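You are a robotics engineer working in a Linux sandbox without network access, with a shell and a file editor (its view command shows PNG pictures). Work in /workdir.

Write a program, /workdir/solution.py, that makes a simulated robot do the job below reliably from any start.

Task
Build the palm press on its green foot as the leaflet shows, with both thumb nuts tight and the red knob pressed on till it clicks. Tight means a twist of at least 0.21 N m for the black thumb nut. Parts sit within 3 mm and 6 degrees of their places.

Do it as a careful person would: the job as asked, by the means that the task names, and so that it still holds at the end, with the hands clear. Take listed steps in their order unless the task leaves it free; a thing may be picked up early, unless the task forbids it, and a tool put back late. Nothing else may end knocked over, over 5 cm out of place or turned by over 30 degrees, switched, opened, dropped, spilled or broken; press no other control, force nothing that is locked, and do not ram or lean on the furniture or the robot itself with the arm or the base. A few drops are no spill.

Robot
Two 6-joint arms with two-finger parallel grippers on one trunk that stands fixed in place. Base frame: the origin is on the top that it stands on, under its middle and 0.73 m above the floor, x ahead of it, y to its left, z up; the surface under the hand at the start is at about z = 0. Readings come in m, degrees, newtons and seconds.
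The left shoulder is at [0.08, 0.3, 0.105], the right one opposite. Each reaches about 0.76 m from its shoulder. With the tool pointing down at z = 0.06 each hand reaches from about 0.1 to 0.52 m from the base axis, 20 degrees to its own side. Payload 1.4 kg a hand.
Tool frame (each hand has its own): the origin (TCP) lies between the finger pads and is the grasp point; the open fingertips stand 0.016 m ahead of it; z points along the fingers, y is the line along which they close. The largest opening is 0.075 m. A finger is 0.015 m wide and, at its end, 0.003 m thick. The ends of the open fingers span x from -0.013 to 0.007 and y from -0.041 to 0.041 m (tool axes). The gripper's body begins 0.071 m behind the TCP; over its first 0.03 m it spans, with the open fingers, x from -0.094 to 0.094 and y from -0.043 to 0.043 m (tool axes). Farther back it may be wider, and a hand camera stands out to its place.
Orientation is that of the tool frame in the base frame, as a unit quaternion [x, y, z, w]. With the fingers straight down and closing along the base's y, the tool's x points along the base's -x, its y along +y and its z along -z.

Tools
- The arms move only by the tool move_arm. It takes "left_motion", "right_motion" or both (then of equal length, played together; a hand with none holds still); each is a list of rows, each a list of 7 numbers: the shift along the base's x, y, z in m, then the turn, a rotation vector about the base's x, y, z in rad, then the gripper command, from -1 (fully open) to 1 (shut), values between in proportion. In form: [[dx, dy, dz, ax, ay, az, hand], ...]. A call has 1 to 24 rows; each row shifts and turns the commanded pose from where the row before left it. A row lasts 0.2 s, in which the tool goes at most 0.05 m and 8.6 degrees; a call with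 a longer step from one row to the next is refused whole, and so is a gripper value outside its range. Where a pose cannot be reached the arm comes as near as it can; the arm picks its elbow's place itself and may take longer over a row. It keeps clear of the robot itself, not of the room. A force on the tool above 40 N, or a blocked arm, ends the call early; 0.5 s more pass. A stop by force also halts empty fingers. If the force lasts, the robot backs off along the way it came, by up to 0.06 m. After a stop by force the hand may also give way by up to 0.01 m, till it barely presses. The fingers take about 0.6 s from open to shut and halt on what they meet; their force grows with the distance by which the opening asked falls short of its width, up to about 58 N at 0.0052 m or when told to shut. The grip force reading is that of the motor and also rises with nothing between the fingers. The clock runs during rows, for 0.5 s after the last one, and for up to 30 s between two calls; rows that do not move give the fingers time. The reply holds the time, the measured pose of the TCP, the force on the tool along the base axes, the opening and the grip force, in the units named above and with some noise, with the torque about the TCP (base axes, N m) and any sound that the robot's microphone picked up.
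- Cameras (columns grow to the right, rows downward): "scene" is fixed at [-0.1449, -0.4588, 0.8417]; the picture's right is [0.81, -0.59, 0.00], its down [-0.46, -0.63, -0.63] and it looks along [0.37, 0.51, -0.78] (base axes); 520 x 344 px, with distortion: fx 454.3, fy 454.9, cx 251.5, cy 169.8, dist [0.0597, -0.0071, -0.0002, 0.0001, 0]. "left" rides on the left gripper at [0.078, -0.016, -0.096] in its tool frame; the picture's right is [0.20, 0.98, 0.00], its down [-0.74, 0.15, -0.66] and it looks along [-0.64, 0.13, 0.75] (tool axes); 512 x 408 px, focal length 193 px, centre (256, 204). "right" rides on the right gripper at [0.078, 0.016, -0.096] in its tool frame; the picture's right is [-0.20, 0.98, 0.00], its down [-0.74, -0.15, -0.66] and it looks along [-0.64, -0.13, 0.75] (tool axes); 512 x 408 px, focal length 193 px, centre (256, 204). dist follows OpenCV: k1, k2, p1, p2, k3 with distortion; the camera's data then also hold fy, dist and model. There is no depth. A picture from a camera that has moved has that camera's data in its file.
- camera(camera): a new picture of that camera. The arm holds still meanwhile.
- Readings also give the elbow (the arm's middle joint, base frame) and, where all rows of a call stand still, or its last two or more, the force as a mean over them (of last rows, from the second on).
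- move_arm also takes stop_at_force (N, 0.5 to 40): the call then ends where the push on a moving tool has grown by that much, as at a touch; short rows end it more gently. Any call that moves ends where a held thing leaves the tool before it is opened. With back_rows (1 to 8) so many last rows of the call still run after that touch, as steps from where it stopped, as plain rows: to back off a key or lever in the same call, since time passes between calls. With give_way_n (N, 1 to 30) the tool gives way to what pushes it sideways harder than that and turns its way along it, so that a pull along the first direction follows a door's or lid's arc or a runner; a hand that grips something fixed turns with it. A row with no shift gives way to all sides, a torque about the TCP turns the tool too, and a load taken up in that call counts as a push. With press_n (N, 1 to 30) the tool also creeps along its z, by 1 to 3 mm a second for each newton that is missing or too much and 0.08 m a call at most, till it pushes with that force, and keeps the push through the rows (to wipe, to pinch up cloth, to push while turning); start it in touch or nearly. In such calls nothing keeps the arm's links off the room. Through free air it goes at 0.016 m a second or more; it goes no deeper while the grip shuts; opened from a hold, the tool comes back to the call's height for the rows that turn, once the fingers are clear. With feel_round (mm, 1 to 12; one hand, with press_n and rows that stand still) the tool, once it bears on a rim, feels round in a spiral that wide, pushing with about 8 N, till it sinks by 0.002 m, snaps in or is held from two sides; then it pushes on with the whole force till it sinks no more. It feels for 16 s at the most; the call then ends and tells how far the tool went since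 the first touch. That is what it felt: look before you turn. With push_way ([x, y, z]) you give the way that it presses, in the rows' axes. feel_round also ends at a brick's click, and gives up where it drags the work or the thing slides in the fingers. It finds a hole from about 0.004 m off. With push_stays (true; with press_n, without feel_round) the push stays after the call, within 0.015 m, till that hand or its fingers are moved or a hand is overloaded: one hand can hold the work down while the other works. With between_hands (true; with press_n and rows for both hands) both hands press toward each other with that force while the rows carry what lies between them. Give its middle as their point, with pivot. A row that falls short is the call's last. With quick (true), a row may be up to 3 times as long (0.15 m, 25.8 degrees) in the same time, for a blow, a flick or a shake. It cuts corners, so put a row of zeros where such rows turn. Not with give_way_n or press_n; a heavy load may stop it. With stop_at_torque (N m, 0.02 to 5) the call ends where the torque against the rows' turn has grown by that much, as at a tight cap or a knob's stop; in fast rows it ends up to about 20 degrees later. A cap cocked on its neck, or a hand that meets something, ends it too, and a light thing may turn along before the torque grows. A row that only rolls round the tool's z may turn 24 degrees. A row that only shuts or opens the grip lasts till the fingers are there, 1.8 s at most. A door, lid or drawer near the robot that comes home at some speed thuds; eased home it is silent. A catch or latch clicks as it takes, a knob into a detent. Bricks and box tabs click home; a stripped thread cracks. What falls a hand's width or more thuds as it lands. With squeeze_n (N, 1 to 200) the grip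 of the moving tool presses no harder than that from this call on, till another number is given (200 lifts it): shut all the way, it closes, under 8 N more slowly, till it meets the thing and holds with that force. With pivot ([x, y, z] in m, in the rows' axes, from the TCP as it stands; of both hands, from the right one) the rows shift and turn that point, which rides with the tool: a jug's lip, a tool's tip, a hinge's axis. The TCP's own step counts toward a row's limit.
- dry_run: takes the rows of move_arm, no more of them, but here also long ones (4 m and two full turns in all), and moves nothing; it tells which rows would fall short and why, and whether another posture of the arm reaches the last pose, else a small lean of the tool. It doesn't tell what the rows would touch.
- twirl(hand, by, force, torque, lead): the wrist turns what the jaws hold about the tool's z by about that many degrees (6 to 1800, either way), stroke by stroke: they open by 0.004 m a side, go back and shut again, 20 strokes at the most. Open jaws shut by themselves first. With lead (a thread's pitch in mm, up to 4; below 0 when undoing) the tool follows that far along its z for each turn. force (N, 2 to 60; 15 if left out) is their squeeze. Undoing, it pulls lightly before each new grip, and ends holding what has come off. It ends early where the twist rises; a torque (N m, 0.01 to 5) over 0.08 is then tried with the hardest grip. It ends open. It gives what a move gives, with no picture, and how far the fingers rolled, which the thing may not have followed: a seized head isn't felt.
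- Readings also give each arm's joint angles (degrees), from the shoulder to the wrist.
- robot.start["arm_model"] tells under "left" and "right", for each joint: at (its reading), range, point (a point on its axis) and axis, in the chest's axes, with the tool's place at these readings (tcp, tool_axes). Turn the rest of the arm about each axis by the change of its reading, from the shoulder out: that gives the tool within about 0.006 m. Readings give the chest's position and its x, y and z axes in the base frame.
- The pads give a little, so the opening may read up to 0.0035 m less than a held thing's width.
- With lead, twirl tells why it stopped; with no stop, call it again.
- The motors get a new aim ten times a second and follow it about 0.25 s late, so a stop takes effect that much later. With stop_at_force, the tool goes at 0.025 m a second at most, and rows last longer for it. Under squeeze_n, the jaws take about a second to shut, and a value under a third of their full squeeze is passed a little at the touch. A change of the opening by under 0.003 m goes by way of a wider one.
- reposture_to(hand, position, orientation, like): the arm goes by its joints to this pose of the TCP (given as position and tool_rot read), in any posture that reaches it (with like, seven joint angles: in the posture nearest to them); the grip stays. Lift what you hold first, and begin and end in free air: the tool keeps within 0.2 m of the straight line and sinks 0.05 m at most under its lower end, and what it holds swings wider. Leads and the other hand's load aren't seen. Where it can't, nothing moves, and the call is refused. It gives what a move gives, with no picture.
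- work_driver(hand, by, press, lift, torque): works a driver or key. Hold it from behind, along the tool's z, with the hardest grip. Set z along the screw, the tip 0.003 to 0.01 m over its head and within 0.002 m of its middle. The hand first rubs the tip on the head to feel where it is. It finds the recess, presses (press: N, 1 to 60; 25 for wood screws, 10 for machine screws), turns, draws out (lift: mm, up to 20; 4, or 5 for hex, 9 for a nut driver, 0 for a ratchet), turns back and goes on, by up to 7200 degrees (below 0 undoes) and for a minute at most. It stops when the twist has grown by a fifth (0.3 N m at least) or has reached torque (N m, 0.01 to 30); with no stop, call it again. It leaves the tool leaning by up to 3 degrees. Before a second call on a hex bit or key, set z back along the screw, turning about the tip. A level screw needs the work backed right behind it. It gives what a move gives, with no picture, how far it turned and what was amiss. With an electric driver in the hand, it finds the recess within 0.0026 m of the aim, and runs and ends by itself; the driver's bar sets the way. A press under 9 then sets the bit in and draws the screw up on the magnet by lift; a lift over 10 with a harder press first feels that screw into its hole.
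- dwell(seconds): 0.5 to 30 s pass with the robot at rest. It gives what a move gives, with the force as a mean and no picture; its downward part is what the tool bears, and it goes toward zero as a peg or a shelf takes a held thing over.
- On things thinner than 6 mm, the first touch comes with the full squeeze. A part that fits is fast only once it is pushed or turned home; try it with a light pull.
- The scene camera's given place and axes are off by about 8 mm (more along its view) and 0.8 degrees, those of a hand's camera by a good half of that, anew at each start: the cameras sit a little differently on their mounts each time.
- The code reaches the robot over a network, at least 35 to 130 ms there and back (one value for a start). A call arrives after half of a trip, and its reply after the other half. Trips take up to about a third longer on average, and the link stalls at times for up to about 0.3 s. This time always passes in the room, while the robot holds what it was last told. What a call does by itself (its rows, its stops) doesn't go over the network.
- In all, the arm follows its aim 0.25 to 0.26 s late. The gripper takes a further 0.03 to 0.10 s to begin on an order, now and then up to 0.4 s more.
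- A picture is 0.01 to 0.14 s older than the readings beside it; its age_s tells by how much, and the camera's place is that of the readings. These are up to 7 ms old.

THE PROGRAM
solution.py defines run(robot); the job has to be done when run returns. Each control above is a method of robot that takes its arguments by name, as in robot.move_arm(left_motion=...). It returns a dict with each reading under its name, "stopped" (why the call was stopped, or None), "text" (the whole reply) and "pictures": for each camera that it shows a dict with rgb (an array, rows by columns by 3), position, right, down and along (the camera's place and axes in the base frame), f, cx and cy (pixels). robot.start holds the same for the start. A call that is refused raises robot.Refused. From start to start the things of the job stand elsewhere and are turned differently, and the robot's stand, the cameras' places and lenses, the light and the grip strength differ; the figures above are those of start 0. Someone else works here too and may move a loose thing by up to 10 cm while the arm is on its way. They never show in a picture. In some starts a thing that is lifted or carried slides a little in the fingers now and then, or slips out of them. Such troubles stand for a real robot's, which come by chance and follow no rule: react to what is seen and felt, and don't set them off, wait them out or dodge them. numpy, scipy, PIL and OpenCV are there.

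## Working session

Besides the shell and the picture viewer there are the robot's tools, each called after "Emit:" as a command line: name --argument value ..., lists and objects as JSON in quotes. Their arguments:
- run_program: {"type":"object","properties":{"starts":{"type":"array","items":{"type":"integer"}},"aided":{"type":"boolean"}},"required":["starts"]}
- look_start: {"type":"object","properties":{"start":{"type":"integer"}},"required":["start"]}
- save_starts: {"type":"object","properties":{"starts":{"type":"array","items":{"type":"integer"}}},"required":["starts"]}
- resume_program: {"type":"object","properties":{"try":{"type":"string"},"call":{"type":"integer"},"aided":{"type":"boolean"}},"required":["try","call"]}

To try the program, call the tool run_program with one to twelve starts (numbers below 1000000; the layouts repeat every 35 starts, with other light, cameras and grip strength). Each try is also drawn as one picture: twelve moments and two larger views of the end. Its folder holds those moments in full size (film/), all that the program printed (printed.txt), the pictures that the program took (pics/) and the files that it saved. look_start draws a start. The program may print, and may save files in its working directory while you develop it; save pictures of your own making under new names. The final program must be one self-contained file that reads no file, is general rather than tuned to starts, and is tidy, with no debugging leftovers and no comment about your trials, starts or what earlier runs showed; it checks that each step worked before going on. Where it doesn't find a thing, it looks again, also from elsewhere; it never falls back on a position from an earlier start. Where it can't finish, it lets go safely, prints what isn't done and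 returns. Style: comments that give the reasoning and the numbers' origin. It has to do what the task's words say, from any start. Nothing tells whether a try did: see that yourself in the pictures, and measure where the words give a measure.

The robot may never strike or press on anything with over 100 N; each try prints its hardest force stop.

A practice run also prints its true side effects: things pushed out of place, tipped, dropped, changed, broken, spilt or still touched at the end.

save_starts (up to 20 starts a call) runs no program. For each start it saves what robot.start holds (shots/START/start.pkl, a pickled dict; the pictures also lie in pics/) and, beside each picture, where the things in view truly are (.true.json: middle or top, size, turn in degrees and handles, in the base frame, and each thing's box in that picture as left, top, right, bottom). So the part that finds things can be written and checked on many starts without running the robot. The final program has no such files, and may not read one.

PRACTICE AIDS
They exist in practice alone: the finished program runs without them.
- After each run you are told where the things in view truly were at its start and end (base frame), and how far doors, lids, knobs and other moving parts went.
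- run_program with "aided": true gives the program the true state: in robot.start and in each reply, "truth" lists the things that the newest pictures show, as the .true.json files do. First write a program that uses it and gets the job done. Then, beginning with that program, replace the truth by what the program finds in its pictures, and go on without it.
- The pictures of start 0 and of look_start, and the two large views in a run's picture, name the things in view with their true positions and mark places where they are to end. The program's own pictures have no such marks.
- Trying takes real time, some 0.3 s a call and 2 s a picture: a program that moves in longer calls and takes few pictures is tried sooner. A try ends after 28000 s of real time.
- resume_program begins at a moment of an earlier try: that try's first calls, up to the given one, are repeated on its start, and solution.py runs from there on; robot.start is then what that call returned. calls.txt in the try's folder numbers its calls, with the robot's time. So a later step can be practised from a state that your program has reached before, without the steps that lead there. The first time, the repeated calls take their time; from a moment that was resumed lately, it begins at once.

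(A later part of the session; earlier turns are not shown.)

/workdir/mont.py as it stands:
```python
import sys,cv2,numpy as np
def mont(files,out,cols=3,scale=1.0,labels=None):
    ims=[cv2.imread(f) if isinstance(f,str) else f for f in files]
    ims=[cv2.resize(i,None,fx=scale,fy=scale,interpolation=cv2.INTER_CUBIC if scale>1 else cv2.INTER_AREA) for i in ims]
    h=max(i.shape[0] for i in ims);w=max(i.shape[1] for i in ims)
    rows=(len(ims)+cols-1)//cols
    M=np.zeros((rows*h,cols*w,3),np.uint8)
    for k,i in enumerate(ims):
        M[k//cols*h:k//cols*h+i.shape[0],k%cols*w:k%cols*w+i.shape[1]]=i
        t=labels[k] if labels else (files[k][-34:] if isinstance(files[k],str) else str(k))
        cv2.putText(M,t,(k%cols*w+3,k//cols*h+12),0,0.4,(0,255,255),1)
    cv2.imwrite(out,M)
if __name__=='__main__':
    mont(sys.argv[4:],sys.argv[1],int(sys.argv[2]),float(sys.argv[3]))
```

```bash
cd /workdir && cat src/f_search.py src/g_motion.py src/h_grasp.py
```

```text
# ---------------------------------------------------------------- finding things

# What each part looks like from above, in mm: height and radius of its clearest circle,
# and the colours between pairs of radii at that height.
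LOOKS = {
    "bridge": (24, 7.5, [("hole", 0, 5), ("green", 13, 17)]),
    "die": (20, 12.6, [("brass", 0, 11)]),
    "knob": (25, 20.8, [("red", 0, 18)]),
    "nut": (15, 14.7, [("hole", 0, 3), ("black", 6, 13)]),
    "sleeve": (75, 11, [("hole", 0, 3), ("steel", 6.5, 10)]),
    "ram": (90, 14, [("steel", 0, 13)]),
    "spring": (29, 11.5, [("steel", 9, 11.5), ("ground", 17, 22)]),
}
# How freely a fit may move a thing that stands on the bench.
STANDING = [10 * MM, 10 * MM, 0.3 * MM, 0.1 * DEG, 0.1 * DEG, 10 * DEG]


def mosaics(views, plan, heights):
    """The views' tones laid onto level planes and averaged, steep and near views first.

    Only what truly lies in a plane comes out sharp in it.
    """
    sums = np.zeros((len(heights), *plan.places.shape[:2], 4), np.float32)
    for view in views:
        rows, columns = np.indices(view.clear.shape)
        rays = np.dstack([columns - view.centre[0], rows - view.centre[1], view.focus + 0 * rows])
        steep = np.maximum(-rays @ view.frame[2, :3] / norm(rays), 0)
        weight = (view.clear * steep ** 4 / view.eye[2] ** 2).astype(np.float32)
        weighted = cv2.merge([tone * weight for tone in view.tones()] + [weight])
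        lens = np.array([[view.focus, 0, view.centre[0]], [0, view.focus, view.centre[1]], UP])
        for total, height in zip(sums, heights):
            cells = [[0, plan.cell, plan.least[0]], [plan.cell, 0, plan.least[1]], height * UP, UP]
            total += cv2.warpPerspective(weighted, lens @ inverse(view.frame)[:3] @ cells,
                                         total.shape[1::-1],
                                         flags=cv2.INTER_LINEAR | cv2.WARP_INVERSE_MAP)
    return np.moveaxis(sums[..., :3] / (sums[..., 3:] + 1e-3), -1, 1)


def circle_scores(tones, plan, radius):
    """How well the edges round each cell run along a circle: 1 at best, 0 for clutter."""
    doubled, strength = 0, 0
    for tone, scale in zip(tones, (1, 2, 3)):  # hues vary less than brightness does
        down, right = np.gradient(scale * cv2.GaussianBlur(tone, (0, 0), 0.7), plan.cell / MM)
        doubled, strength = doubled + (down + 1j * right) ** 2, strength + down ** 2 + right ** 2
    doubled /= strength + 0.012 ** 2  # grain makes slopes of about 1 % per mm
    x, y = plan.offsets(radius + 2 * MM)
    ring = abs(np.hypot(x, y) - radius) < 1.2 * MM
    kernel = ring * np.exp(2j * np.arctan2(y, x)) / ring.sum()
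    return sum(cv2.filter2D(part(doubled).astype(np.float32), -1, part(kernel).astype(np.float32))
               for part in (np.real, np.imag))


def look_scores(kind, tones, plan):
    """How much each cell of the mosaic at the kind's height looks like that part's middle."""
    _, radius, zones = LOOKS[kind]
    scores = np.maximum(circle_scores(tones, plan, radius * MM), 0)
    for colour, inner, outer in zones:
        out = np.hypot(*plan.offsets(outer * MM)) / MM
        scores *= mean_under(COLOURS[colour](*tones), (out >= inner) & (out <= outer))
    return scores


def bridge_heading(tones, plan, place):
    """The direction in which green runs on both sides of the bushing."""
    headings = DEG * np.arange(0, 180, 2)
    top = [(x, y, 0) for x in range(-60, 61, 6) for y in range(-18, 19, 3)]
    cells = np.array([(MM * np.array(top) @ turn(heading * UP).T)[:, :2] + place - plan.least
                      for heading in headings]) / plan.cell
    return headings[sample(COLOURS["green"](*tones), cells[..., ::-1]).sum(1).argmax()]


def sightings(kinds, views, plan, free):
    """Likely places of parts on the free cells of the plan, as (score, thing), best first."""
    found = []
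    for kind, tones in zip(kinds, mosaics(views, plan, [LOOKS[kind][0] * MM for kind in kinds])):
        scores = look_scores(kind, tones, plan) * free
        for _ in range(4):
            score, place = scores.max(), plan.places.reshape(-1, 2)[scores.argmax()]
            scores[norm(plan.places - place) < 20 * MM] = 0
            heading = bridge_heading(tones, plan, place) if kind == "bridge" else 0
            found.append((score, Thing(kind, pose([*place, 0], turn(heading * UP)))))
    return sorted(found, key=lambda each: -each[0])


def leaflet_fronts(tones, plan):
    """For each column of the plan, the x at which the bench gives way to a leaflet."""
    paper = mean_under(COLOURS["paper"](*tones), np.ones((4, 4))) > 0.5
    paper[plan.places[..., 0] < 0.35] = False  # nearer, what is pale is robot or kit
    paper[-1] = True
    # The median passes over steel parts, which are as pale as paper but narrow.
    return median_filter(plan.places[paper.argmax(0), 0, 0], int(0.15 / plan.cell), mode="nearest")


def best_views(thing, views, count=5):
    whole = [view for view in views if view.shows(thing.edges(view.eye)[0]).mean() > 0.6]
    return sorted(whole, key=lambda view: norm(view.eye - thing.place))[:count]


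class Bench:
    """The foot, the parts, and all else that the hands have to keep clear of."""

    def __init__(self, views, foot):
        self.foot = foot
        self.parts = [Thing(kind) for kind in (*LOOKS, "sleeve", "nut")]
        self.plan = plan = Plan((-0.05, -0.66), (0.66, 0.66), 1.5 * MM)
        floor = mosaics(views, plan, [0])[0]
        self.fronts = leaflet_fronts(floor, plan)
        covered = (COLOURS["bench"](*floor) < 0.5) & (COLOURS["green"](*floor) < 0.2)
        walled = covered[abs(plan.places[:, 0, 0] - 0.28) < 0.12].mean(0) > 0.9
        self.wall = plan.places[0, walled & (plan.places[0, :, 1] < -0.45), 1].max(initial=-0.7)
        # Wooden holders stand up to 38 mm high, the arms' base plates under 10.
        self.patches = [(self.distances_to(COLOURS["wood"](*floor) > 0.5), 38 * MM),
                        (self.distances_to(COLOURS["black"](*floor) > 0.5), 10 * MM)]
        self.robot = Thing("robot", pose())

    def distances_to(self, mask):
        """Each cell's distance from those patches of a mask that are wider than any part."""
        wide = cv2.morphologyEx(mask.astype(np.uint8), cv2.MORPH_OPEN,
                                np.ones((int(45 * MM / self.plan.cell),) * 2, np.uint8))
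        return self.plan.cell * np.minimum(cv2.distanceTransform(1 - wide, cv2.DIST_L2, 5), 1000)

    def things(self, *but):
        return [thing for thing in (self.foot, *self.parts)
                if thing.frame is not None and thing not in but]

    def distance(self, points, *but):
        """How far points are from everything but the named things; beyond 5 cm only roughly."""
        cells = np.rint((points[:, :2] - self.plan.least) / self.plan.cell).astype(int)
        rows, columns = np.clip(cells, 0, np.array(self.plan.places.shape[:2]) - 1).T
        x, y, z = points.T
        # A leaflet leans back by 27 degrees.
        fronts = minimum_filter1d(self.fronts, int(0.03 / self.plan.cell))[columns]
        gaps = [0.89 * (fronts - x) + 0.45 * z, y - self.wall, self.robot.distance(points),
                4 * z]  # the bench's height is known best, so a small gap to it will do
        gaps += [np.hypot(distances[rows, columns], np.maximum(z - height, 0))
                 for distances, height in self.patches]
        gaps = np.min(gaps, axis=0)
        for thing in self.things(*but):
            near = norm(points - thing.place) < thing.reach + 0.05
            if near.any():
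                gaps[near] = np.minimum(gaps[near], thing.distance(points[near]))
        return gaps

    def find_missing(self, views, plan=None):
        """Give each part whose place is unknown the best place that the views bear out."""
        missing, plan = [part for part in self.parts if part.frame is None], plan or self.plan
        low = np.insert(plan.places.reshape(-1, 2), 2, 5 * MM, axis=1)
        free = self.distance(low).reshape(plan.places.shape[:2]) > 3 * MM
        checked = []
        for score, thing in sightings(sorted({part.kind for part in missing}), views, plan, free):
            if score > 0.25:
                thing, met = fit_thing(thing, best_views(thing, views), STANDING, (4, 3, 2, 2),
                                       self.things())
                checked.append((score * met, thing))
        for score, thing in sorted(checked, key=lambda each: -each[0]):
            for part in missing:
                # True parts reach 0.15 and more, chance likenesses stay under 0.12.
                if (part.frame is None and part.kind == thing.kind and score > 0.135
                        and self.distance(np.array([thing.place + 5 * MM * UP]))[0] > 3 * MM):
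                    part.frame = thing.frame
                    note('found', part.kind, part.place, score)  #DBG


# ---------------------------------------------------------------- moving about

def reachable_near(arm, tool):
    """Joints for the tool's place; where the wrist or the reach run out, it swings outward."""
    across = np.cross(tool[:3, 3] - arm.base, UP)
    for swing in DEG * np.arange(0, 60, 2):
        joints = arm.joints_for(pose(tool[:3, 3],
                                     turn(across / norm(across) * swing) @ tool[:3, :3]))
        if joints[3] <= HIGHEST[3] and joints[2] >= 28 * DEG:
            break
    return np.clip(joints, LOWEST, HIGHEST)


def straight(arm, start, end, spacing=0.02, swing=7 * DEG):
    """Joint angles along a straight line between two poses."""
    change = step_between(start, end)
    count = int(max(norm(change[:3]) / spacing, norm(change[3:]) / swing)) + 1
    return [reachable_near(arm, blend(start, end, (i + 1) / count)) for i in range(count)]


def route(arm, start, end, height):
    """Joint angles that lead up to a height, round the arm's base, and down to the end.

    The hand turns about the vertical, so that what it carries stays upright, and it turns
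    the way round that the roll joint allows.
    """
    tops = [raised(tool, max(0, height - tool[2, 3])) for tool in (start, end)]
    offsets = np.array([top[:3, 3] - arm.base for top in tops])
    polar = np.c_[norm(offsets[:, :2]), np.arctan2(offsets[:, 1], offsets[:, 0]), offsets[:, 2]]
    by_joints = (reachable_near(arm, tops[1]) - reachable_near(arm, tops[0]))[[0, 5]].sum()
    spin = np.arctan2(end[1, 1], end[0, 1]) - np.arctan2(start[1, 1], start[0, 1])
    spin += 2 * np.pi * np.round((by_joints - spin) / (2 * np.pi))
    rest = turn_of(start[:3, :3].T @ turn(-spin * UP) @ end[:3, :3])
    count = int(max(norm(offsets[1] - offsets[0]) / 0.035,
                    np.hypot(spin, norm(rest)) / (7 * DEG))) + 1
    path = straight(arm, start, tops[0], 0.035)
    for share in np.arange(1, count + 1) / count:
        out, bearing, up = polar[0] + share * (polar[1] - polar[0])
        path.append(reachable_near(arm, pose(
            arm.base + (out * np.cos(bearing), out * np.sin(bearing), up),
            turn(share * spin * UP) @ start[:3, :3] @ turn(share * rest))))
    return path + straight(arm, tops[1], end)


def drive(arm, path, rest=0, free=True, push=0.0, **options):
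    """Take the joints along a path, each aim lying ahead by what its friction holds back.

    In free air, what is still missing at the end trims that allowance for the next move.
    """
    passed, sides, aims = arm.joints, np.zeros(6), []
    strain = -push * point_slopes(arm, PAD)[2] / STIFFNESS
    for joints in path + path[-1:] * rest:
        moving = abs(joints - passed) > 0.04 * DEG
        sides = np.where(moving, np.sign(joints - passed), sides)
        passed = np.where(moving, joints, passed)
        aims.append(joints + arm.lead(joints, sides) + strain)
    arm.target = path[-1]
    arm.send(arm.rows_through(aims), **options)
    if free:
        missing = np.clip(arm.target - arm.joints, -0.5 * DEG, 0.5 * DEG)
        arm.trims += 0.7 * missing * [sides > 0, sides < 0]


def glide(arm, tool, speed=0.05, **options):
    """Go straight to a pose, at a speed in m/s."""
    drive(arm, straight(arm, arm.tool_for(arm.joints), tool, 0.2 * speed, 3 * DEG), **options)


def point_slopes(arm, point):
    """How a point of the tool frame shifts with each joint's turn."""
    tool, points, ways = chain(arm.base, arm.joints + arm.errors[0])
    return np.cross(ways, carry(tool, point) - points).T


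def home_in(arm, point, place, within):
    """Nudge a point of the tool frame to a place, by the shoulder and the two light wrist joints."""
    for count in range(10):
        miss = place - carry(arm.tool, point)
        if norm(miss * (1, 1, 0.5)) < within:
            break
        change = np.zeros(6)
        change[[1, 3, 4]] = np.linalg.solve(point_slopes(arm, point)[:, [1, 3, 4]], miss)
        drive(arm, [arm.joints + change])
        note('  nudge', miss / MM, change[[1, 3, 4]] / DEG, (arm.target - arm.joints) / DEG)  #DBG
    note('homed', count, miss / MM)  #DBG


def set_opening(arm, opening, rows=3, **options):
    arm.grip = float(np.clip(1 - opening / (0.075 / 2), -1, 1))
    arm.send([arm.aim] * rows, **options)


def clearance(bench, arm, tool, *but):
    """How near the hand and its load would come to anything, with the tool at this pose."""
    points = hand_surface(round(arm.opening, 2))
    if arm.held:
        points = np.vstack([points, Thing(arm.held.kind, arm.in_hand).edges(UP)[0]])
    return bench.distance(carry(tool, points), arm.held, *but).min()


def travel(bench, arm, end, rest=2):
    """Go over everything to a pose: directly if that is clear, else higher or by the middle."""
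    start = arm.goal
    hanging = (start - start @ arm.in_hand)[2, 3] if arm.held else 16 * MM
    low = hanging + 0.025 + max(thing.place[2] + thing.height for thing in bench.things(arm.held))
    enough = min(0.02, clearance(bench, arm, start) - MM, clearance(bench, arm, end) - MM)
    best = -1, None
    for height, detour in itertools.product((low, low + 0.05), (False, True)):
        stops = [start, end]
        if detour:
            stops[1:1] = [at_middle(arm, tool, height) for tool in (start, end)]
        path = [joints for pair in zip(stops, stops[1:]) for joints in route(arm, *pair, height)]
        room = min(clearance(bench, arm, arm.tool_for(joints)) for joints in path)
        if room > best[0]:
            best = room, path
        if room >= enough:
            break
    note('travel', arm.name, end[:3, 3], 'room', best[0], enough, len(best[1]), height, detour)  #DBG
    drive(arm, best[1], rest, free=rest > 0)


def at_middle(arm, tool, height):
    """The tool's pose swung round the arm's base to the open space between mast and leaflet."""
    bearing = -30 * DEG * arm.side
    swing = bearing - np.arctan2(*(tool[:3, 3] - arm.base)[1::-1])
    place = arm.base * (1, 1, 0) + turn(bearing * UP) @ [0.21, 0, height]
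    return pose(place, turn(swing * UP) @ tool[:3, :3])


# ---------------------------------------------------------------- choosing a grasp

Handling = collections.namedtuple("Handling", "width holds entry home")
Grasp = collections.namedtuple("Grasp", "merit arm in_hand lift")

# For each part in mm: its width where it is gripped; heights on it for the pads, best first;
# and the heights of its underside as it meets its seat and where it comes to rest there.
HANDLING = {kind: Handling(*(MM * np.array(size) for size in sizes)) for kind, sizes in {
    "die": (26, [21, 12, 3], 18, 10), "sleeve": (22, [50, 66], 123, 18),
    "bridge": (36, [14, 18, 3], 123, 93), "nut": (30, [15, 18, 11, 2], 123, 116.5),
    "spring": (23, [19, 29], 117, 109), "ram": (28, [86], 117, 57),
    "knob": (42, [21, 26], 158, 147)}.items()}
PAD = MM * np.array([-2, 0, 6])  # the middle of the pads' ends, in the tool frame
SPARE = 14 * MM                  # the open fingers stand this much wider than the part
# At about 15 degrees the pads lie under the wrist, which then bears a push best.
BEST_TILT = 15 * DEG
TILTS = DEG * np.array([-20, -10, 0, 10, 20, 30, 40, 50, 60])


def holding(hold, tilt):
    """A part's pose in the tool frame. The hand tilts about the line between the pads."""
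    axes = hand_axes(0, tilt)
    return inverse(pose(hold - axes @ PAD, axes))


def spun(frame, angle):
    return frame @ pose(axes=turn(angle * UP))


def best_spin(bench, arm, part, frame, in_hand, rise):
    """Of the poses that look alike, the best to hold a part in, and up to some height above it.

    Returns (merit, pose). A merit of 1 means ample room for hand and joints, 0 means none.
    """
    hand = hand_surface(HANDLING[part.kind].width + SPARE)
    options = []
    for angle in DEG * np.arange(0, 360, 180 if part.kind == "bridge" else 10):
        tool = spun(frame, angle) @ inverse(in_hand)
        low, high = arm.joints_for(tool), arm.joints_for(raised(tool, rise))
        reach = min(spare_angle(low), spare_angle(high)) / (6 * DEG) + 0.2
        options.append((min(reach, 1 - 0.03 * abs(low[5]) - 0.1 * abs(low[4])), angle, tool))
    best = 0, frame
    for bound, angle, tool in sorted(options, key=lambda option: -option[0]):
        if bound <= best[0]:
            break
        room = min(bench.distance(carry(raised(tool, up), hand), part).min() for up in (0, 0.02))
        merit = bound * min(1, np.tanh(room / (7 * MM)) / 0.95)
        if merit > best[0]:
            best = merit, spun(frame, angle)
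    return best


def choose_grasp(bench, arms, part, seat, rise, tilts=TILTS):
    """The grasp that best serves both to lift a part and to lower it by some way onto a seat."""
    ways = [(1 - 0.15 * rank - 6 * abs(along) - 0.2 * abs(tilt - BEST_TILT),
             holding([along, 0, height], tilt))
            for rank, height in enumerate(HANDLING[part.kind].holds) for tilt in tilts
            for along in ((0, -0.025, 0.025) if part.kind == "bridge" else (0,))]
    best = Grasp(0, None, None, None)
    for (liking, in_hand), arm in itertools.product(sorted(ways, key=lambda way: -way[0]), arms):
        if liking <= best.merit:
            break
        put = best_spin(bench, arm, part, seat, in_hand, rise)[0]
        if liking * put > best.merit:
            lift, frame = best_spin(bench, arm, part, part.frame, in_hand, 0.03)
            if liking * put * lift > best.merit:
                best = Grasp(liking * put * lift, arm, in_hand, frame)
    return best


def choose_stroke(bench, arms, nut, travel):
    """The arm and the tool's poses for the longest clockwise stroke about a nut's axis."""
    hand, sizes = hand_surface(HANDLING["nut"].width + SPARE), HANDLING["nut"]
    best = 0, None, []
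    for arm, tilt in itertools.product(arms, DEG * np.arange(0, 31, 5)):
        def possible(tool, arm=arm):
            return (spare_angle(arm.joints_for(tool)) > 0
                    and bench.distance(carry(raised(tool, -travel), hand), nut).min() > 2 * MM)

        bearing = np.arctan2(*(nut.place - arm.base)[1::-1])
        tools = [spun(pose(nut.place), bearing + angle) @ inverse(holding(sizes.holds[0] * UP, tilt))
                 for angle in DEG * np.arange(135, -136, -7.5)]
        for good, stroke in itertools.groupby(tools, possible):
            stroke = list(stroke)
            merit = good * len(stroke) * (1 - tilt)  # an upright hand has more pad on the nut
            if merit > best[0]:
                best = merit, arm, stroke
    return best[1:]
```

```bash
cd /workdir && cat src/i_job.py e2.py e5.py
```

```text
# ---------------------------------------------------------------- the job

# Joint angles of the left arm; the right one mirrors them. The lookouts together show the
# whole bench from above, with the hand high up and well inside the bench's edges.
RAISED = DEG * np.array([0, -15, 97, 80, 0, 0])
PARKED = DEG * np.array([10, -38, 100, 45, 0, 0])
LOOKOUTS = DEG * np.array([
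    (-15, -15, 97, 80, 0, 0), (-40, -15, 97, 84, 0, -60), (5, 0, 82, 84, 0, -40),
    (-10, -15, 97, 84, 20, -75), (-10, -25, 105, 84, 20, -110), (-50, -25, 105, 84, -20, 40),
    (-30, 0, 82, 84, 0, 75), (-15, -25, 105, 84, -20, 110), (20, -15, 97, 84, -20, 110),
    (20, -15, 97, 84, -20, 40)])
# How freely a fit may move a part in the fingers, which centre it and square it along y,
# and a part whose place is known but for the calibration's last errors.
HELD = [2 * MM, 0.3 * MM, 1 * MM, 0.3 * DEG, 2 * DEG, 0.3 * DEG]
KNOWN = [0.8 * MM, 0.8 * MM, 0.5 * MM, 0.1 * DEG, 0.1 * DEG, 0.2 * DEG]
STEPS = [("die", 0), ("sleeve", -0.05), ("sleeve", 0.05), ("bridge", 0), ("nut", -0.05),
         ("nut", 0.05), ("spring", 0), ("ram", 0), ("knob", 0)]
THREAD_PITCH, THREAD_LENGTH = 1.25 * MM, 7.5 * MM


class Job:
    def __init__(self, robot):
        self.arms = [Arm(robot, name) for name in ("left", "right")]
        self.bench = None

    def survey(self):
        views = []
        for arm in self.arms:
            arm.send(arm.rows_through([arm.joints + DEG * np.array([0, -10, 0, 3, 0, 0]), RAISED]))
            arm.restate_aim(arm.mirrored(LOOKOUTS[0]))
        for arm in self.arms:
            for joints in arm.mirrored(LOOKOUTS):
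                drive(arm, [joints], 2, free=False)
                views.append(arm.look())
            drive(arm, [arm.mirrored(PARKED)], free=False)
            measure_bench_colour(arm, views[-len(LOOKOUTS):])
        foot = spot_foot(views)

        def surely_clear(arm, tool):
            front = carry(tool, hand_surface(0.075))[:, 0].max()
            return (front < max(foot.place[0] + 0.06, 0.44) and tool[0, 3] > 0.14
                    and arm.side * tool[1, 3] > -0.14)

        for arm in self.arms:
            for joints in viewpoints(arm, foot.place + 0.03 * UP, 7, surely_clear):
                drive(arm, route(arm, arm.goal, arm.tool_for(joints), 0.17), 2)
                views.append(arm.look())
            drive(arm, route(arm, arm.goal, arm.tool_for(arm.mirrored(PARKED)), 0.17), free=False)
        agreeing = calibrate(self.arms, views, foot)
        note('calibrated', agreeing, foot.frame[:2])  #DBG
        self.bench = Bench(views, foot)
        self.bench.find_missing(views)

    def search(self, near):
        bench, views = self.bench, []
        spots = [np.array([x, bench.foot.place[1] + y, 0]) for x in (0.16, 0.3, 0.44)
                 for y in (-0.27, -0.09, 0.09, 0.27)]
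        for spot in [near * (1, 1, 0)] + sorted(spots, key=lambda spot: norm(spot - near)):
            if all(part.frame is not None for part in bench.parts):
                return
            arm = min(self.arms, key=lambda arm: abs(norm(spot - arm.base) - 0.33))
            self.make_way_for(arm)
            set_opening(arm, 0.075, 1)
            for joints in viewpoints(arm, spot + 0.03 * UP, 3,
                                     lambda arm, tool: clearance(bench, arm, tool) > 0.025, lowest=0.14):
                travel(bench, arm, arm.tool_for(joints))
                views.append(arm.look())
            bench.find_missing(views)
        if any(part.frame is None for part in bench.parts):
            raise Failed("not found")

    def park(self, arm):
        if abs(arm.aim - arm.mirrored(PARKED)).max() > 5 * DEG:
            travel(self.bench, arm, arm.tool_for(arm.mirrored(PARKED)), rest=0)

    def make_way_for(self, arm):
        self.park(next(other for other in self.arms if other is not arm))

    def measure(self, view, thing, spreads, reaches=(4, 3, 2, 2)):
        moved, met = fit_thing(thing, [view], spreads, reaches, self.bench.things(thing))
        note('measure', thing.kind, (step_between(thing.frame, moved.frame) / ([MM] * 3 + [DEG] * 3)).round(1), met, debug_view(view, moved))  #DBG
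        return moved.frame, met

    def measure_held(self, arm, view):
        arm.held.frame = arm.tool @ arm.in_hand
        arm.held.frame, met = self.measure(view, arm.held, HELD, (8, 6, 4, 3, 2, 2))
        arm.in_hand = inverse(arm.tool) @ arm.held.frame

    def pick(self, part, grasp):
        arm, width = grasp.arm, HANDLING[part.kind].width
        self.make_way_for(arm)
        set_opening(arm, width + SPARE, 1, squeeze_n=200)
        part.frame, on_part = grasp.lift, inverse(grasp.in_hand)
        tool = part.frame @ on_part
        travel(self.bench, arm, raised(tool, part.height - tool[2, 3] + 0.036))
        part.frame, met = self.measure(arm.look(), part, STANDING, (6, 4, 3, 2, 2))
        if met < 0.2:
            self.lost_at, part.frame = part.place, None
            raise Failed(f"the {part.kind} is not where it was")
        if part.kind != "bridge":
            part.frame = pose(part.place, grasp.lift[:3, :3])
        tool = part.frame @ on_part
        glide(arm, raised(tool, part.height - tool[2, 3] + 0.022), 0.04)
        glide(arm, tool, 0.05)
        home_in(arm, PAD, carry(tool, PAD), 0.7 * MM)
        arm.in_hand = inverse(arm.tool) @ part.frame
        arm.in_hand[1, 3] = 0
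        set_opening(arm, 0, 4)
        note('gripped', part.kind, arm.opening / MM, arm.reply[arm.name + '_finger_force'])  #DBG
        if abs(arm.opening + 1.5 * MM - width) > 3 * MM:
            self.lost_at, part.frame = part.place, None
            raise Failed(f"the fingers missed the {part.kind}")
        arm.held = part
        glide(arm, raised(arm.goal, 0.03), 0.06)
        self.measure_held(arm, arm.look())

    def start_in(self, arm, seat, tries=7):
        part, bench = arm.held, self.bench
        sizes = HANDLING[part.kind]
        depth = sizes.entry - sizes.home
        above = depth + 0.022 * (part.kind == "ram")
        seat = best_spin(bench, arm, part, seat, arm.in_hand, above + 0.008)[1]
        travel(bench, arm, raised(seat, above + 0.015) @ inverse(arm.in_hand), 0)
        glide(arm, raised(seat, above + 0.007) @ inverse(arm.in_hand), 0.02)
        checkpoint(self, 'hover', part.kind, seat)  #DBG
        view = arm.look()
        self.measure_held(arm, view)
        kind = {"nut": "bridge", "spring": "bridge", "ram": "bridge", "knob": "ram"}.get(part.kind, "foot")
        receiver = next(thing for thing in bench.things() if thing.kind == kind)
        if kind != "foot": self.measure(view, bench.foot, KNOWN)  #DBG
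        seat = self.measure(view, receiver, KNOWN)[0] @ inverse(receiver.frame) @ seat
        tip = arm.in_hand[:3, 3]
        def lag():
            return (arm.tool @ arm.in_hand - seat)[:3, 3]
        for attempt in range(tries):
            aside = 0.6 * MM * np.sqrt(attempt) * np.array([np.cos(2.4 * attempt), np.sin(2.4 * attempt), 0])
            sink = point_slopes(arm, tip)[:, 1]
            hover = pose(depth * UP + aside + 4 * MM * sink / sink[2]) @ seat
            glide(arm, hover @ inverse(arm.in_hand))
            home_in(arm, tip, hover[:3, 3], 0.4 * MM)
            note('hover', lag() / MM, turn_of(arm.tool @ arm.in_hand @ inverse(seat)) / DEG)  #DBG
            drive(arm, [arm.joints - np.eye(6)[1] * down * MM / sink[2] for down in (2, 4, 6, 8, 10)], free=False)
            note('tap', part.kind, attempt, lag() / MM, depth / MM, arm.reply[arm.name + '_wrist_force'])  #DBG
            if lag()[2] < depth - 0.003:
                break
        return seat

    def press_on(self, arm, seat):
        for force in range(3, 37, 3):
            height = (arm.tool @ arm.in_hand - seat)[2, 3]
            drive(arm, [arm.joints_for(raised(seat, height - 2 * MM) @ inverse(arm.in_hand))], 1, free=False, push=force)
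            note('press', force, (arm.tool @ arm.in_hand - seat)[:3, 3] / MM, arm.reply[arm.name + '_wrist_force'], turn_of(arm.tool @ arm.in_hand @ inverse(seat)) / DEG)  #DBG
            if "click" in arm.reply["text"]:
                break
        glide(arm, seat @ inverse(arm.in_hand), 0.02, free=False)

    def place(self, arm, seat):
        part = arm.held
        sizes = HANDLING[part.kind]
        seen = self.start_in(arm, seat)
        if part.kind == "knob":
            self.press_on(arm, seen)
        else:
            glide(arm, raised(seen, -0.001) @ inverse(arm.in_hand), 0.04, free=False)
        note('home', part.kind, (arm.tool @ arm.in_hand - seen)[:3, 3] / MM, arm.reply[arm.name + '_wrist_force'])  #DBG
        drive(arm, [arm.joints])
        set_opening(arm, sizes.width + 0.010)
        arm.held, part.frame, part.fitted = None, seat, True
        glide(arm, raised(arm.goal, part.place[2] + part.height - arm.goal[2, 3] + 0.036), 0.06)
        self.measure(arm.look(), part, KNOWN)

    def screw(self, nut):
        arm, stroke = choose_stroke(self.bench, self.arms, nut, THREAD_LENGTH)
        note('stroke', arm.name, len(stroke), np.arccos(-stroke[0][2, 2]) / DEG)  #DBG
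        width = HANDLING["nut"].width
        self.make_way_for(arm)
        set_opening(arm, width + SPARE, 1)
        travel(self.bench, arm, raised(stroke[0], 0.025))
        glide(arm, stroke[0], 0.04)
        turned, squeeze = 0, 26
        def path(tools, lower=0):
            sunk = min(THREAD_LENGTH, THREAD_PITCH * turned / (2 * np.pi))
            return [arm.joints_for(raised(tool, -sunk - lower)) for tool in tools]
        twist = 0
        while twist < 0.36 and turned < 2 * np.pi * 9:
            set_opening(arm, 0, 1, squeeze_n=squeeze)
            twists = []
            for first in range(1, len(stroke), 6):
                tools = stroke[first:first + 6]
                drive(arm, path(tools, 1.5 * MM if turned < np.pi else 0), free=False)
                turned += len(tools) * 7.5 * DEG
                twist = arm.reply[arm.name + "_torque"][2]
                twists.append(twist)
                if twist >= 0.36:
                    break
                if len(twists) > 1 and min(twists[-2:]) > 0.17:
                    squeeze *= 1.3
                    break
            note('turned', turned / 2 / np.pi, twists, arm.opening / MM, arm.reply[arm.name + '_finger_force'], (arm.tool - arm.goal)[:3, 3] / MM)  #DBG
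            drive(arm, [arm.joints], free=False)
            set_opening(arm, width + SPARE, 1)
            if twist < 0.36:
                drive(arm, path(stroke[:first + 6][::-1]))
        nut.frame = raised(nut.frame, -THREAD_LENGTH)
        glide(arm, raised(arm.goal, 0.03), 0.06)
        self.measure(arm.look(), nut, KNOWN)

    def fit(self, kind, along):
        sizes, bench = HANDLING[kind], self.bench
        seat = bench.foot.frame @ pose([along, 0, sizes.home])
        self.lost_at = bench.foot.place + (0.15, 0, 0)
        for _ in range(3):
            self.search(self.lost_at)
            rise = sizes.entry - sizes.home + 0.008 + 0.022 * (kind == "ram")
            grasp, part = max(((choose_grasp(bench, self.arms, part, seat, rise), part)
                               for part in bench.parts if part.kind == kind and not part.fitted),
                              key=lambda each: each[0].merit)
            if grasp.merit == 0:
                raise Failed(f"no grasp for the {kind}")
            note('grasp', kind, grasp.merit, grasp.arm.name, carry(inverse(grasp.in_hand), PAD) / MM, np.arcsin(grasp.in_hand[2, 0]) / DEG)  #DBG
            try:
                self.pick(part, grasp)
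                self.place(grasp.arm, seat)
                break
            except Failed as trouble:
                print(trouble)
                note('TROUBLE', trouble)  #DBG
                arm = grasp.arm
                if arm.held:
                    self.lost_at, arm.held.frame, arm.held = arm.tool[:3, 3], None, None
                set_opening(arm, sizes.width + SPARE)
                glide(arm, raised(arm.goal, 0.05), 0.06)
                arm.restate_aim(arm.joints)
                checkpoint(self, 'trouble', kind)  #DBG
        else:
            raise Failed("gave up")
        if kind == "nut":
            self.screw(part)


def run(robot):
    job = Job(robot)
    job.survey()
    for kind, x in STEPS:
        checkpoint(job, 'before', kind, x)
        job.fit(kind, x)
    checkpoint(job, 'end')
    for arm in job.arms: job.park(arm)
    import os
    if int(os.getcwd().split('start')[-1]) % 4 == 2:
        nut = [p for p in job.bench.parts if p.kind == 'nut'][0]
        job.bench.parts = [p for p in job.bench.parts]
        arm, stroke = choose_stroke(job.bench, job.arms, nut, 0)
        note('strip test', len(stroke))
        if len(stroke) > 3:
            set_opening(arm, 0.044, 1); travel(job.bench, arm, raised(stroke[0], 0.08)); glide(arm, stroke[0])
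            for k in range(3):
                set_opening(arm, 0, 4, squeeze_n=200)
                for t in stroke[1:9]:
                    drive(arm, [arm.joints_for(t)], free=False); arm.look()
                    note('strip', arm.reply[arm.name + '_torque'], [u['yaw'] for u in robot.truth if u['name'] == 'black thumb nut'])
                drive(arm, [arm.joints], free=False); set_opening(arm, 0.044); drive(arm, [arm.joints_for(t) for t in stroke[:9][::-1]])
            glide(arm, raised(arm.goal, 0.08))
def drv(arm, path, rest, gain, big, keep):
    q0 = arm.joints
    passed, sides, aims = arm.joints, np.zeros(6), []; since = arm.joints
    for joints in path + path[-1:] * rest:
        moving = abs(joints - passed) > 0.04 * DEG
        new = np.where(moving, np.sign(joints - passed), sides)
        since = np.where(new != sides, passed, since); sides = new
        passed = np.where(moving, joints, passed)
        aims.append(joints + arm.lead(joints, sides))
    arm.target = path[-1]
    arm.send(arm.rows_through(aims))
    missing = np.clip(arm.target - arm.joints, -0.5 * DEG, 0.5 * DEG) * (abs(passed - since) > big * DEG)
    arm.trims += gain * missing * [sides > 0, sides < 0]
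def run(robot):
    import os
    s = int(os.getcwd().split('start')[-1]); rng = np.random.default_rng(s)
    arm = Arm(robot, 'left')
    arm.send(arm.rows_through([arm.joints + DEG * np.array([0, -10, 0, 3, 0, 0]), RAISED]))
    for name, (rest, gain, big, back, dead) in dict(A=(2, .7, 0, 0, 0), B=(2, .3, .35, 0, .07), C=(2, .3, .35, 1.0, .07), D=(3, .3, .35, 2.0, .07)).items():
        arm.restate_aim(LOOKOUTS[0]); arm.trims *= 0
        for k in range(10):
            while True:
                b = rng.uniform(-50, -10) * DEG; r = rng.uniform(.24, .33)
                tool = pose(arm.base * (1, 1, 0) + (r * np.cos(b), r * np.sin(b), .2), hand_axes(b + rng.uniform(-.3, .3), 22 * DEG))
                if spare_angle(arm.joints_for(raised(tool, .01))) > 2 * DEG: break
            drv(arm, [arm.joints_for(raised(tool, .01))], 0, 0, 0, 0)
            drv(arm, [arm.joints_for(raised(tool, z)) for z in (.005, 0)], rest, gain, big, 0)
            ms = []
            for c in range(7):
                miss = tool[:3, 3] - arm.tool[:3, 3]; ms.append(round(norm(miss * (1, 1, .3)) / MM, 2))
                if ms[-1] < .45 or c == 6: break
                change = np.zeros(6)
                change[[1, 3, 4]] = np.linalg.solve(point_slopes(arm, np.zeros(3))[:, [1, 3, 4]], miss)
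                if dead and abs(miss[2]) < 1.0 * MM:
                    change[1] = 0; change[[3, 4]] = np.linalg.solve(point_slopes(arm, np.zeros(3))[:2, [3, 4]], miss[:2])
                change *= abs(change) > dead * DEG
                path = [arm.joints + change]
                if back: path = [path[0] - np.sign(change) * np.maximum(abs(change), back * DEG * (abs(change) < .35 * DEG))] * 2 + path
                drv(arm, path, rest, gain, big, 0)
                note(' ', name, (change / DEG).round(2), ((arm.target - arm.joints) / DEG).round(2))
            note('RES', name, *ms)
        note('trims', arm.trims / DEG)
```

View /workdir/start0/pics/000_scene.png

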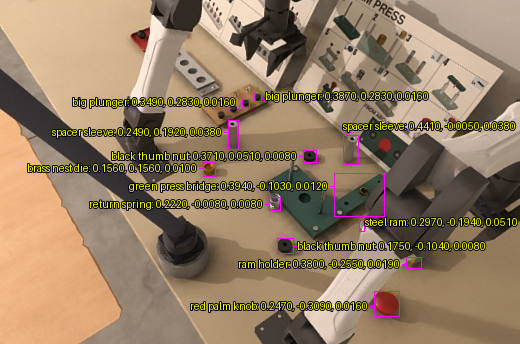

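```bash
cd /workdir && cat off.py t3.py t6.py t9.py lay.py; ls tmp | head -80; ls shots | wc -l; ls runs | tr '\n' ' '
```

```text
import pickle,json,sys,time,glob
import sol_dev
from sol_dev import *
from mont import mont
KIND={'brass nest die':'die','spacer sleeve':'sleeve','green press bridge':'bridge','return spring':'spring','steel ram':'ram','black thumb nut':'nut','red palm knob':'knob'}
class Fake:
    def __init__(s,start): s.start=start
    def __reduce__(s): return (str,('robot',))
def load(d,upto=None):
    """replay a log: arms, views (with .truth, .call), truth list"""
    L=pickle.load(open(d+'/log.pkl','rb'))[:upto]
    R=Fake(L[0][2]); arms={n:Arm(R,n) for n in ('left','right')}; views=[]; truth={}
    for i,(n,k,r) in enumerate(L):
        if isinstance(r,str): continue
        for t in r.get('truth') or []: truth[t['name'],tuple(t['centre'])]=t
        if n=='move_arm':
            for a in arms.values():
                if a.name+'_motion' in k:
                    T=chain(a.base,a.aim)[0]
                    for row in k[a.name+'_motion']: T=pose(T[:3,3]+row[:3],turn(row[3:6])@T[:3,:3])
                    a.aim=unchain(a.base,T); a.take_reading(r)
        elif n=='reposture_to':
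            a=arms[k['hand']]; a.aim=unchain(a.base,pose(k['position'],Rotation.from_quat(k['orientation']).as_matrix())); a.take_reading(r)
        elif n=='camera' and k['camera'] in arms:
            v=View(arms[k['camera']],r['pictures'][k['camera']]); v.truth=r.get('truth'); v.call=i; views.append(v)
    return list(arms.values()),views,list(truth.values())
def draw(v,things,col=(0,255,255),S=1,im=None,frame=None,others=()):
    if im is None: im=cv2.resize(v.rgb[...,::-1],None,fx=S,fy=S,interpolation=cv2.INTER_CUBIC)
    for t in things:
        p,_=visible_edges(v,t,others)
        for u in v.project(p,frame): 
            x,y=np.rint((u+.5)*S-.5).astype(int)
            if 0<=x<im.shape[1] and 0<=y<im.shape[0]: im[y,x]=col
    return im
def to_room(foot,truth,true_foot=None):
    h=np.array([t for t in truth if t['name']=='ram holder'][0]['centre'])+(-.1,.215,0); h[2]=0
    if abs(h[1]-foot.place[1])>0.04: h[1]+=round((foot.place[1]-h[1])/0.12)*0.12
    return foot.frame@inverse(pose(h,turn(90*DEG*UP)))
from off import *
print(len(hand_surface(0.04)))
sol_dev.note=lambda *a:None
for s in sys.argv[1:]:
  arms,views,foot,truth=pickle.load(open('tmp/S%s.pkl'%s,'rb')); G=to_room(foot,truth)
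  t0=time.time(); b=Bench(views,Thing("foot",foot.frame)); b.find_missing(views)
  print(s,'%.1fs'%(time.time()-t0),'wall %.3f'%b.wall,[round(float(min(norm(carry(G,u['centre'])[:2]-t.place[:2]) for u in truth if KIND.get(u['name'])==t.kind)/MM),1) if t.frame is not None else None for t in b.parts])
  pickle.dump((arms,b),open('tmp/B%s.pkl'%s,'wb'))
from off import *
sol_dev.note=lambda *a:None
for s in sys.argv[1:]:
  arms,b=pickle.load(open('tmp/B%s.pkl'%s,'rb')); out=[]; t0=time.time()
  for kind,along in STEPS:
    z=HANDLING[kind]; seat=b.foot.frame@pose([along,0,z.home]); rise=z.entry-z.home+0.008+0.022*(kind=='ram')
    g,p=max(((choose_grasp(b,arms,p,seat,rise),p) for p in b.parts if p.kind==kind and not p.fitted),key=lambda e:e[0].merit)
    out.append('%s %.2f'%(kind[:3],g.merit)+(' %s h%.0f t%.0f'%(g.arm.name[0],carry(inverse(g.in_hand),PAD)[2]/MM,np.arcsin(g.in_hand[2,0])/DEG) if g.merit else ''))
    p.frame=seat;p.fitted=True
    if kind=='nut':
        a,st=choose_stroke(b,arms,p,THREAD_LENGTH); out[-1]+=' [%s %d %.0f]'%(a.name[0],len(st),np.arccos(-st[0][2,2])/DEG); p.frame=raised(seat,-THREAD_LENGTH)
  print(s,'%.0fs'%(time.time()-t0),'|'.join(out))
from off import *
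import re,collections
free=[];edge=[];C=collections.Counter()
for f in glob.glob('runs/016_*/dry.pkl'):
    for name,T,text in pickle.load(open(f,'rb')):
        m=re.search(r'\(row (\d+): ([^;]*); short by ([\d.]+) m and ([\d.]+)',text)
        first=re.search(r'fall short: rows? (\d+)',text)
        C[m.group(2) if m else text[:60]]+=1
        if m and C[m.group(2)]<2: print(text)
        n=int(first.group(1))-1 if first else len(T)
        M=np.diag([1,1 if name=='left' else -1,1,1])
        T=[M@t@M for t in T]
        free+=T[3:n][::-3]
        if m and n>3 and int(m.group(1))-1==n: edge.append((T[n],m.group(2),T[n-1]))
print(C,len(free),len(edge)); pickle.dump((free,edge),open('tmp/dry.pkl','wb'))
hand=hand_surface(0.044)
# free-space occupancy: min radial distance per height to mast, own turret, other turret
P=np.vstack([carry(t,hand) for t in free])
for nm,c in (('mast',(0,0)),('own',(.06,.3)),('other',(.06,-.3))):
    r=norm(P[:,:2]-c); print(nm,[(z,round(r[(P[:,2]>=z*MM)&(P[:,2]<(z+15)*MM)].min()/MM)) for z in range(0,300,15)])
im=np.full((300,900),0.35)
for p in (P,):
    i=np.rint((.25-p[:,0])*1000).astype(int); j=np.rint((.45-p[:,1])*1000).astype(int); ok=(i>=0)&(i<300)&(j>=0)&(j<900)
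ims=[]
for z in (.02,.05,.09,.12,.15,.19):
    k=ok&(abs(P[:,2]-z)<.012); im=np.zeros((300,900,3),'u1'); im[i[k],j[k]]=255; ims.append(im)
mont(ims,'tmp/m.png',2,0.75)
import json,glob,numpy as np,collections
allt=collections.defaultdict(list)
for s in range(40):
    th={}
    for c in ['scene','left','right']:
        for t in json.load(open(f'shots/{s}/pics/000_{c}.true.json'))['things']:
            th[(t['name'],tuple(t.get('centre',[])))]=t
    for t in th.values(): allt[t['name']].append((s,t))
for n,l in allt.items():
    c=np.array([t['centre'] for s,t in l if 'centre' in t])
    print(n,len(l),c.min(0),c.max(0),l[0][1].get('size'), set(t.get('tilt') for s,t in l), set(tuple(t.get('size',[])) for s,t in l))
    print('    ',l[0][1])
B0.pkl
B1.pkl
B10.pkl
B11.pkl
B12.pkl
B2.pkl
B3.pkl
B4.pkl
B5.pkl
B7.pkl
B8.pkl
B9.pkl
S0.pkl
S1.pkl
S10.pkl
S11.pkl
S12.pkl
S2.pkl
S3.pkl
S4.pkl
S5.pkl
S7.pkl
S8.pkl
S9.pkl
X.pkl
a.png
aims.pkl
b.png
cal.pkl
cal2.pkl
cal3.pkl
dry.pkl
fr2.pkl
fr7.pkl
l1.png
l2.png
m.png
m1.png
m2.png
o1
o2
40
002_start1 004_start1 005_start0 005_start1 005_start6 006_start0 006_start6 007_start6 008_start6 009_start0 009_start1 009_start10 009_start11 009_start12 009_start2 009_start3 009_start4 009_start5 009_start7 009_start8 009_start9 010_start2 010_start3 010_start7 011_start2 011_start7 012_start2 013_start2 014_start0 014_start1 014_start10 014_start11 014_start2 014_start3 014_start4 014_start5 014_start6 014_start7 014_start8 014_start9 015_start0 015_start4 015_start7 016_start4 016_start5 016_start6 
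```

```bash
cd /workdir && cat e6.py; cat runs/014_start0/notes.txt | cut -c1-220 | grep -v nudge | head -90
```

```text
def run(robot):
    import os
    s = int(os.getcwd().split('start')[-1]); rng = np.random.default_rng(s)
    arms = [Arm(robot, n) for n in ('left', 'right')]
    for arm in arms:
        arm.send(arm.rows_through([arm.joints + DEG * np.array([0, -10, 0, 3, 0, 0]), RAISED]))
        drive(arm, [arm.mirrored(PARKED)], free=False)
    arm = arms[s % 2]; out = []; body = Thing('robot', pose()); hand = hand_surface(0.04)
    for a in arms: set_opening(a, 0.044); a.restate_aim(a.mirrored(PARKED))
    t0 = _time.time()
    while _time.time() - t0 < 330:
        p = np.array([rng.uniform(0, .25), rng.uniform(-.3, .42) * arm.side, 0.02]); b = np.arctan2(*(p - arm.base)[1::-1])
        tool = pose(p, hand_axes(b + rng.uniform(-2, 2), rng.uniform(-15, 45) * DEG))
        if spare_angle(unchain(arm.base, tool)) < 0: continue
        d = min(body.distance(carry(raised(tool, z), hand)).min() for z in (0, .05))
        if not -0.02 < d < 0.05: continue
        tools = [raised(tool, z) for z in np.arange(0.15, -0.001, -0.01)]
        tools = [t for t in tools if spare_angle(unchain(arm.base, t)) > 0]
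        q = unchain(arm.base, tools[0]); q1 = np.r_[q[0] * .7, -25 * DEG, 105 * DEG, 75 * DEG, 0, q[5]]
        pre = [chain(arm.base, j)[0] for j in (arm.aim, (arm.aim + q1) / 2, q1, (q1 + q) / 2)]
        T = pre + tools
        rows = [np.r_[B[:3, 3] - A[:3, 3], turn_of(B @ inverse(A)), arm.grip].tolist() for A, B in zip(T, T[1:])]
        try: r = robot.dry_run(**{arm.name + '_motion': rows})
        except robot.Refused: continue
        out.append((arm.name, T[1:], r['text'])); _LOG.pop()
    _pk.dump(out, open('dry.pkl', 'wb'))
[46 64s] foot 0.797 [[ 0.174 -0.985  0.     0.288] [ 0.985  0.174  0.    -0.034]]
[79 136s] fingers left 0.914 [-4.542 -0.432  7.585  0.049 -0.005  0.078]
[79 136s] fingers right 0.921 [-1.816 -0.305 -5.764 -0.317  0.027  0.113]
[79 136s] errors left [ 4.  3.  1.  1.  2.  1.  2.  3. 17.  7.  1. 18.  2.  2.] prior 28.320
[79 136s] errors right [ 4.  9.  5.  4.  3.  1.  5.  3.  3. 14.  3.  4.  1.  1.] prior 18.281
[79 136s] errors left [1. 4. 1. 1. 4. 1. 1. 1. 2. 5. 1. 2. 2. 1.] prior 7.666
[79 136s] errors right [ 4. 14.  5.  2.  2.  2.  0.  4.  2.  3. 10.  4.  4.  1.  1.] prior 5.669
[79 136s] errors left [ 0.  5.  2.  0.  2.  1.  5.  4.  2.  1. 41.  2.  2.  3.  3.  3.] prior 11.519
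[79 136s] errors right [ 0.  4.  6. 21.  4.  8. 14.  3.  2.  6. 13.  5.  7.  7.  7.] prior 7.668
[79 136s] errors left [1. 7. 2. 0. 2. 1. 9. 3. 1. 1. 1. 1. 2. 4. 3. 2.] prior 11.222
[79 136s] errors right [ 1.  5.  3. 13.  1.  5.  7.  1.  1.  2.  2.  1.  3.  9.  4.  3.] prior 7.639
[79 136s] errors left [ 1.  7.  2.  0.  1.  1. 10.  4.  1.  1.  1.  1.  2.  4.  3.  2.] prior 11.194
[79 136s] errors right [ 1.  5.  2. 11.  2.  5.  8.  1.  1.  2.  3.  1.  3.  3.  2.  3.] prior 7.833
[79 136s] calibrated [15, 15] [[-0.013 -1.     0.     0.273] [ 1.    -0.013  0.    -0.036]]
[79 136s] found nut [ 0.363  0.056 -0.   ] 0.645
[79 136s] found nut [ 0.169 -0.101  0.001] 0.633
[79 136s] found knob [ 0.244 -0.306 -0.   ] 0.599
[79 136s] found ram [ 0.292 -0.19  -0.   ] 0.555
[79 136s] found sleeve [0.239 0.195 0.   ] 0.450
[79 136s] found die [0.147 0.159 0.   ] 0.420
[79 136s] found sleeve [0.433 0.001 0.   ] 0.342
[79 136s] found bridge [ 0.388 -0.097 -0.   ] 0.224
[79 136s] found spring [ 0.216 -0.005 -0.   ] 0.202
[79 136s] CK before die
[79 136s] grasp die 0.350 left [ 0.  0. 21.] 0.000
[80 157s] travel left [0.146 0.16  0.056] room 0.015 0.014 21 0.163 False
[82 162s] measure die [-0.6 -0.5  0.1  0.  -0.   0. ] 0.540 [([0.156, 0.156, 0.01], 0)]
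[89 168s] homed 5 [0.182 0.319 0.364]
[90 170s] gripped die 25.100 57.900
[92 171s] measure die [ 0.  -0.1  0.3  0.1 -0.9  0. ] 0.849 [([0.158, 0.152, 0.041], 1)]
[92 171s] travel left [ 0.272 -0.036  0.059] room 0.008 0.007 18 0.174 False
[94 177s] CK hover die
[95 177s] measure die [-0.3  0.   0.2  0.   0.4  0. ] 0.674 [([0.281, -0.04, 0.033], 1)]
[95 177s] measure foot [ 0.5 -0.1  0.3 -0.  -0.1  0.1] 0.475 []
[106 186s] homed 9 [ 0.407 -0.496 -1.649]
[106 186s] hover [-0.552  0.163  9.214] [ 0.267  0.173 -0.086]
[107 187s] tap die 0 [-1.836 -0.054  1.138] 8.000 [-1.2, 1.6, -0.6]
[108 188s] home die [0.324 0.032 1.392] [1.8, -2.0, 0.9]
[112 192s] measure die [-0.  -1.   0.4  0.  -0.  -0. ] 0.439 [([0.281, -0.04, 0.02], 0)]
[112 192s] CK before sleeve
[112 192s] grasp sleeve 0.976 right [ 0.  0. 50.] 20.000
[112 192s] travel left [0.308 0.349 0.356] room 0.012 0.002 17 0.163 False
[114 197s] travel right [ 0.43  -0.001  0.111] room 0.021 0.020 16 0.163 False
[116 201s] measure sleeve [-0.6 -1.2 -0.1  0.  -0.   0. ] 0.588 [([0.441, -0.005, 0.038], 0)]
[120 206s] homed 2 [-0.159 -0.533 -0.03 ]
[121 207s] gripped sleeve 20.900 57.800
[123 208s] measure sleeve [ 1.7  0.1 -0.3  0.   0.   0. ] 0.680 [([0.442, -0.004, 0.069], 0)]
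[123 208s] travel right [ 0.271 -0.09   0.193] room 0.017 0.017 11 0.203 False
[125 213s] CK hover sleeve
[126 213s] measure sleeve [-0.1  0.1 -0.  -0.1  0.2 -0. ] 0.654 [([0.282, -0.092, 0.166], 0)]
[126 213s] measure foot [-0.2  0.6  0.   0.   0.   0. ] 0.505 []
[137 222s] homed 9 [-0.47  -1.521  1.004]
[137 222s] hover [ -0.091  -0.793 109.061] [ 0.385  0.19  -0.012]
[138 223s] tap sleeve 0 [-0.602  0.346 99.614] 105.000 [-1.2, -0.8, -0.7]
[139 226s] home sleeve [-0.028  0.478  0.271] [-0.1, 0.1, 4.7]
[143 230s] measure sleeve [ 0.3 -0.2  0.3  0.   0.   0. ] 0.560 [([0.279, -0.09, 0.056], 0)]
[143 230s] CK before sleeve
[143 230s] grasp sleeve 0.974 left [ 0.  0. 50.] 20.000
[143 230s] travel right [ 0.315 -0.338  0.365] room 0.027 0.009 14 0.163 False
[145 235s] travel left [0.236 0.197 0.111] room 0.021 0.020 13 0.163 False
[147 238s] measure sleeve [-0.2  0.1 -0.  -0.   0.   0. ] 0.634 [([0.249, 0.192, 0.038], 0)]
[151 243s] homed 2 [0.419 0.325 0.685]
[152 245s] gripped sleeve 19.800 58.100
[154 246s] measure sleeve [ 1.1 -0.2 -0.3  0.1 -0.1  0. ] 0.712 [([0.249, 0.191, 0.067], 0)]
[154 246s] travel left [0.269 0.018 0.193] room 0.017 0.017 11 0.202 False
[156 250s] CK hover sleeve
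[157 250s] measure sleeve [ 0.1  0.  -0.1  0.  -0.2  0. ] 0.689 [([0.281, 0.01, 0.164], 0)]
[157 250s] measure foot [ 0.1  0.7 -0.  -0.  -0.  -0. ] 0.519 []
[166 258s] homed 8 [-0.119 -0.089 -0.624]
[166 258s] hover [ -0.057   0.321 109.624] [-0.32  -0.003  0.092]
[167 259s] tap sleeve 0 [ 0.119 -0.253 97.916] 105.000 [-0.9, 1.3, -0.3]
[168 262s] home sleeve [-0.06  -0.153  0.669] [1.0, 0.3, -0.8]
[172 266s] measure sleeve [-1.  -0.7  0.2  0.   0.   0. ] 0.599 [([0.28, 0.01, 0.056], 0)]
[172 266s] CK before bridge
[172 266s] grasp bridge 0.736 right [25.  0. 14.] 10.000
[172 266s] travel left [0.308 0.349 0.356] room 0.027 0.010 14 0.163 False
[174 271s] travel right [ 0.41  -0.097  0.06 ] room 0.019 0.018 17 0.163 False
[176 276s] measure bridge [-0.2 -0.6 -0.   0.   0.  -0.3] 0.589 [([0.394, -0.103, 0.012], 0)]
[182 281s] homed 4 [ 0.578  0.279 -0.088]
[183 283s] gripped bridge 35.300 57.900
[185 284s] measure bridge [-1.   0.4 -0.5 -0.1  0.1 -0.2] 0.494 [([0.392, -0.104, 0.036], 1)]
[185 284s] travel right [ 0.273 -0.013  0.158] room 0.021 0.010 18 0.168 False
[187 290s] CK hover bridge
[188 290s] measure bridge [-0.1  0.1  0.1 -0.1 -0.   0. ] 0.481 [([0.28, -0.04, 0.138], 1)]
[188 290s] measure foot [-0.4  0.1 -0.  -0.   0.  -0.1] 0.668 []
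[199 299s] homed 9 [-0.391  0.064  0.124]
[199 299s] hover [-0.177  0.039 33.816] [0.102 0.415 0.238]
[200 300s] tap bridge 0 [ 0.46   0.116 25.009] 30.000 [-0.8, -1.4, -1.4]
[201 302s] home bridge [ 0.061 -0.692  0.571] [2.0, 2.4, -0.1]
[205 305s] measure bridge [-0.1  0.3  0.2  0.  -0.   0.1] 0.428 [([0.28, -0.041, 0.105], 0)]
```

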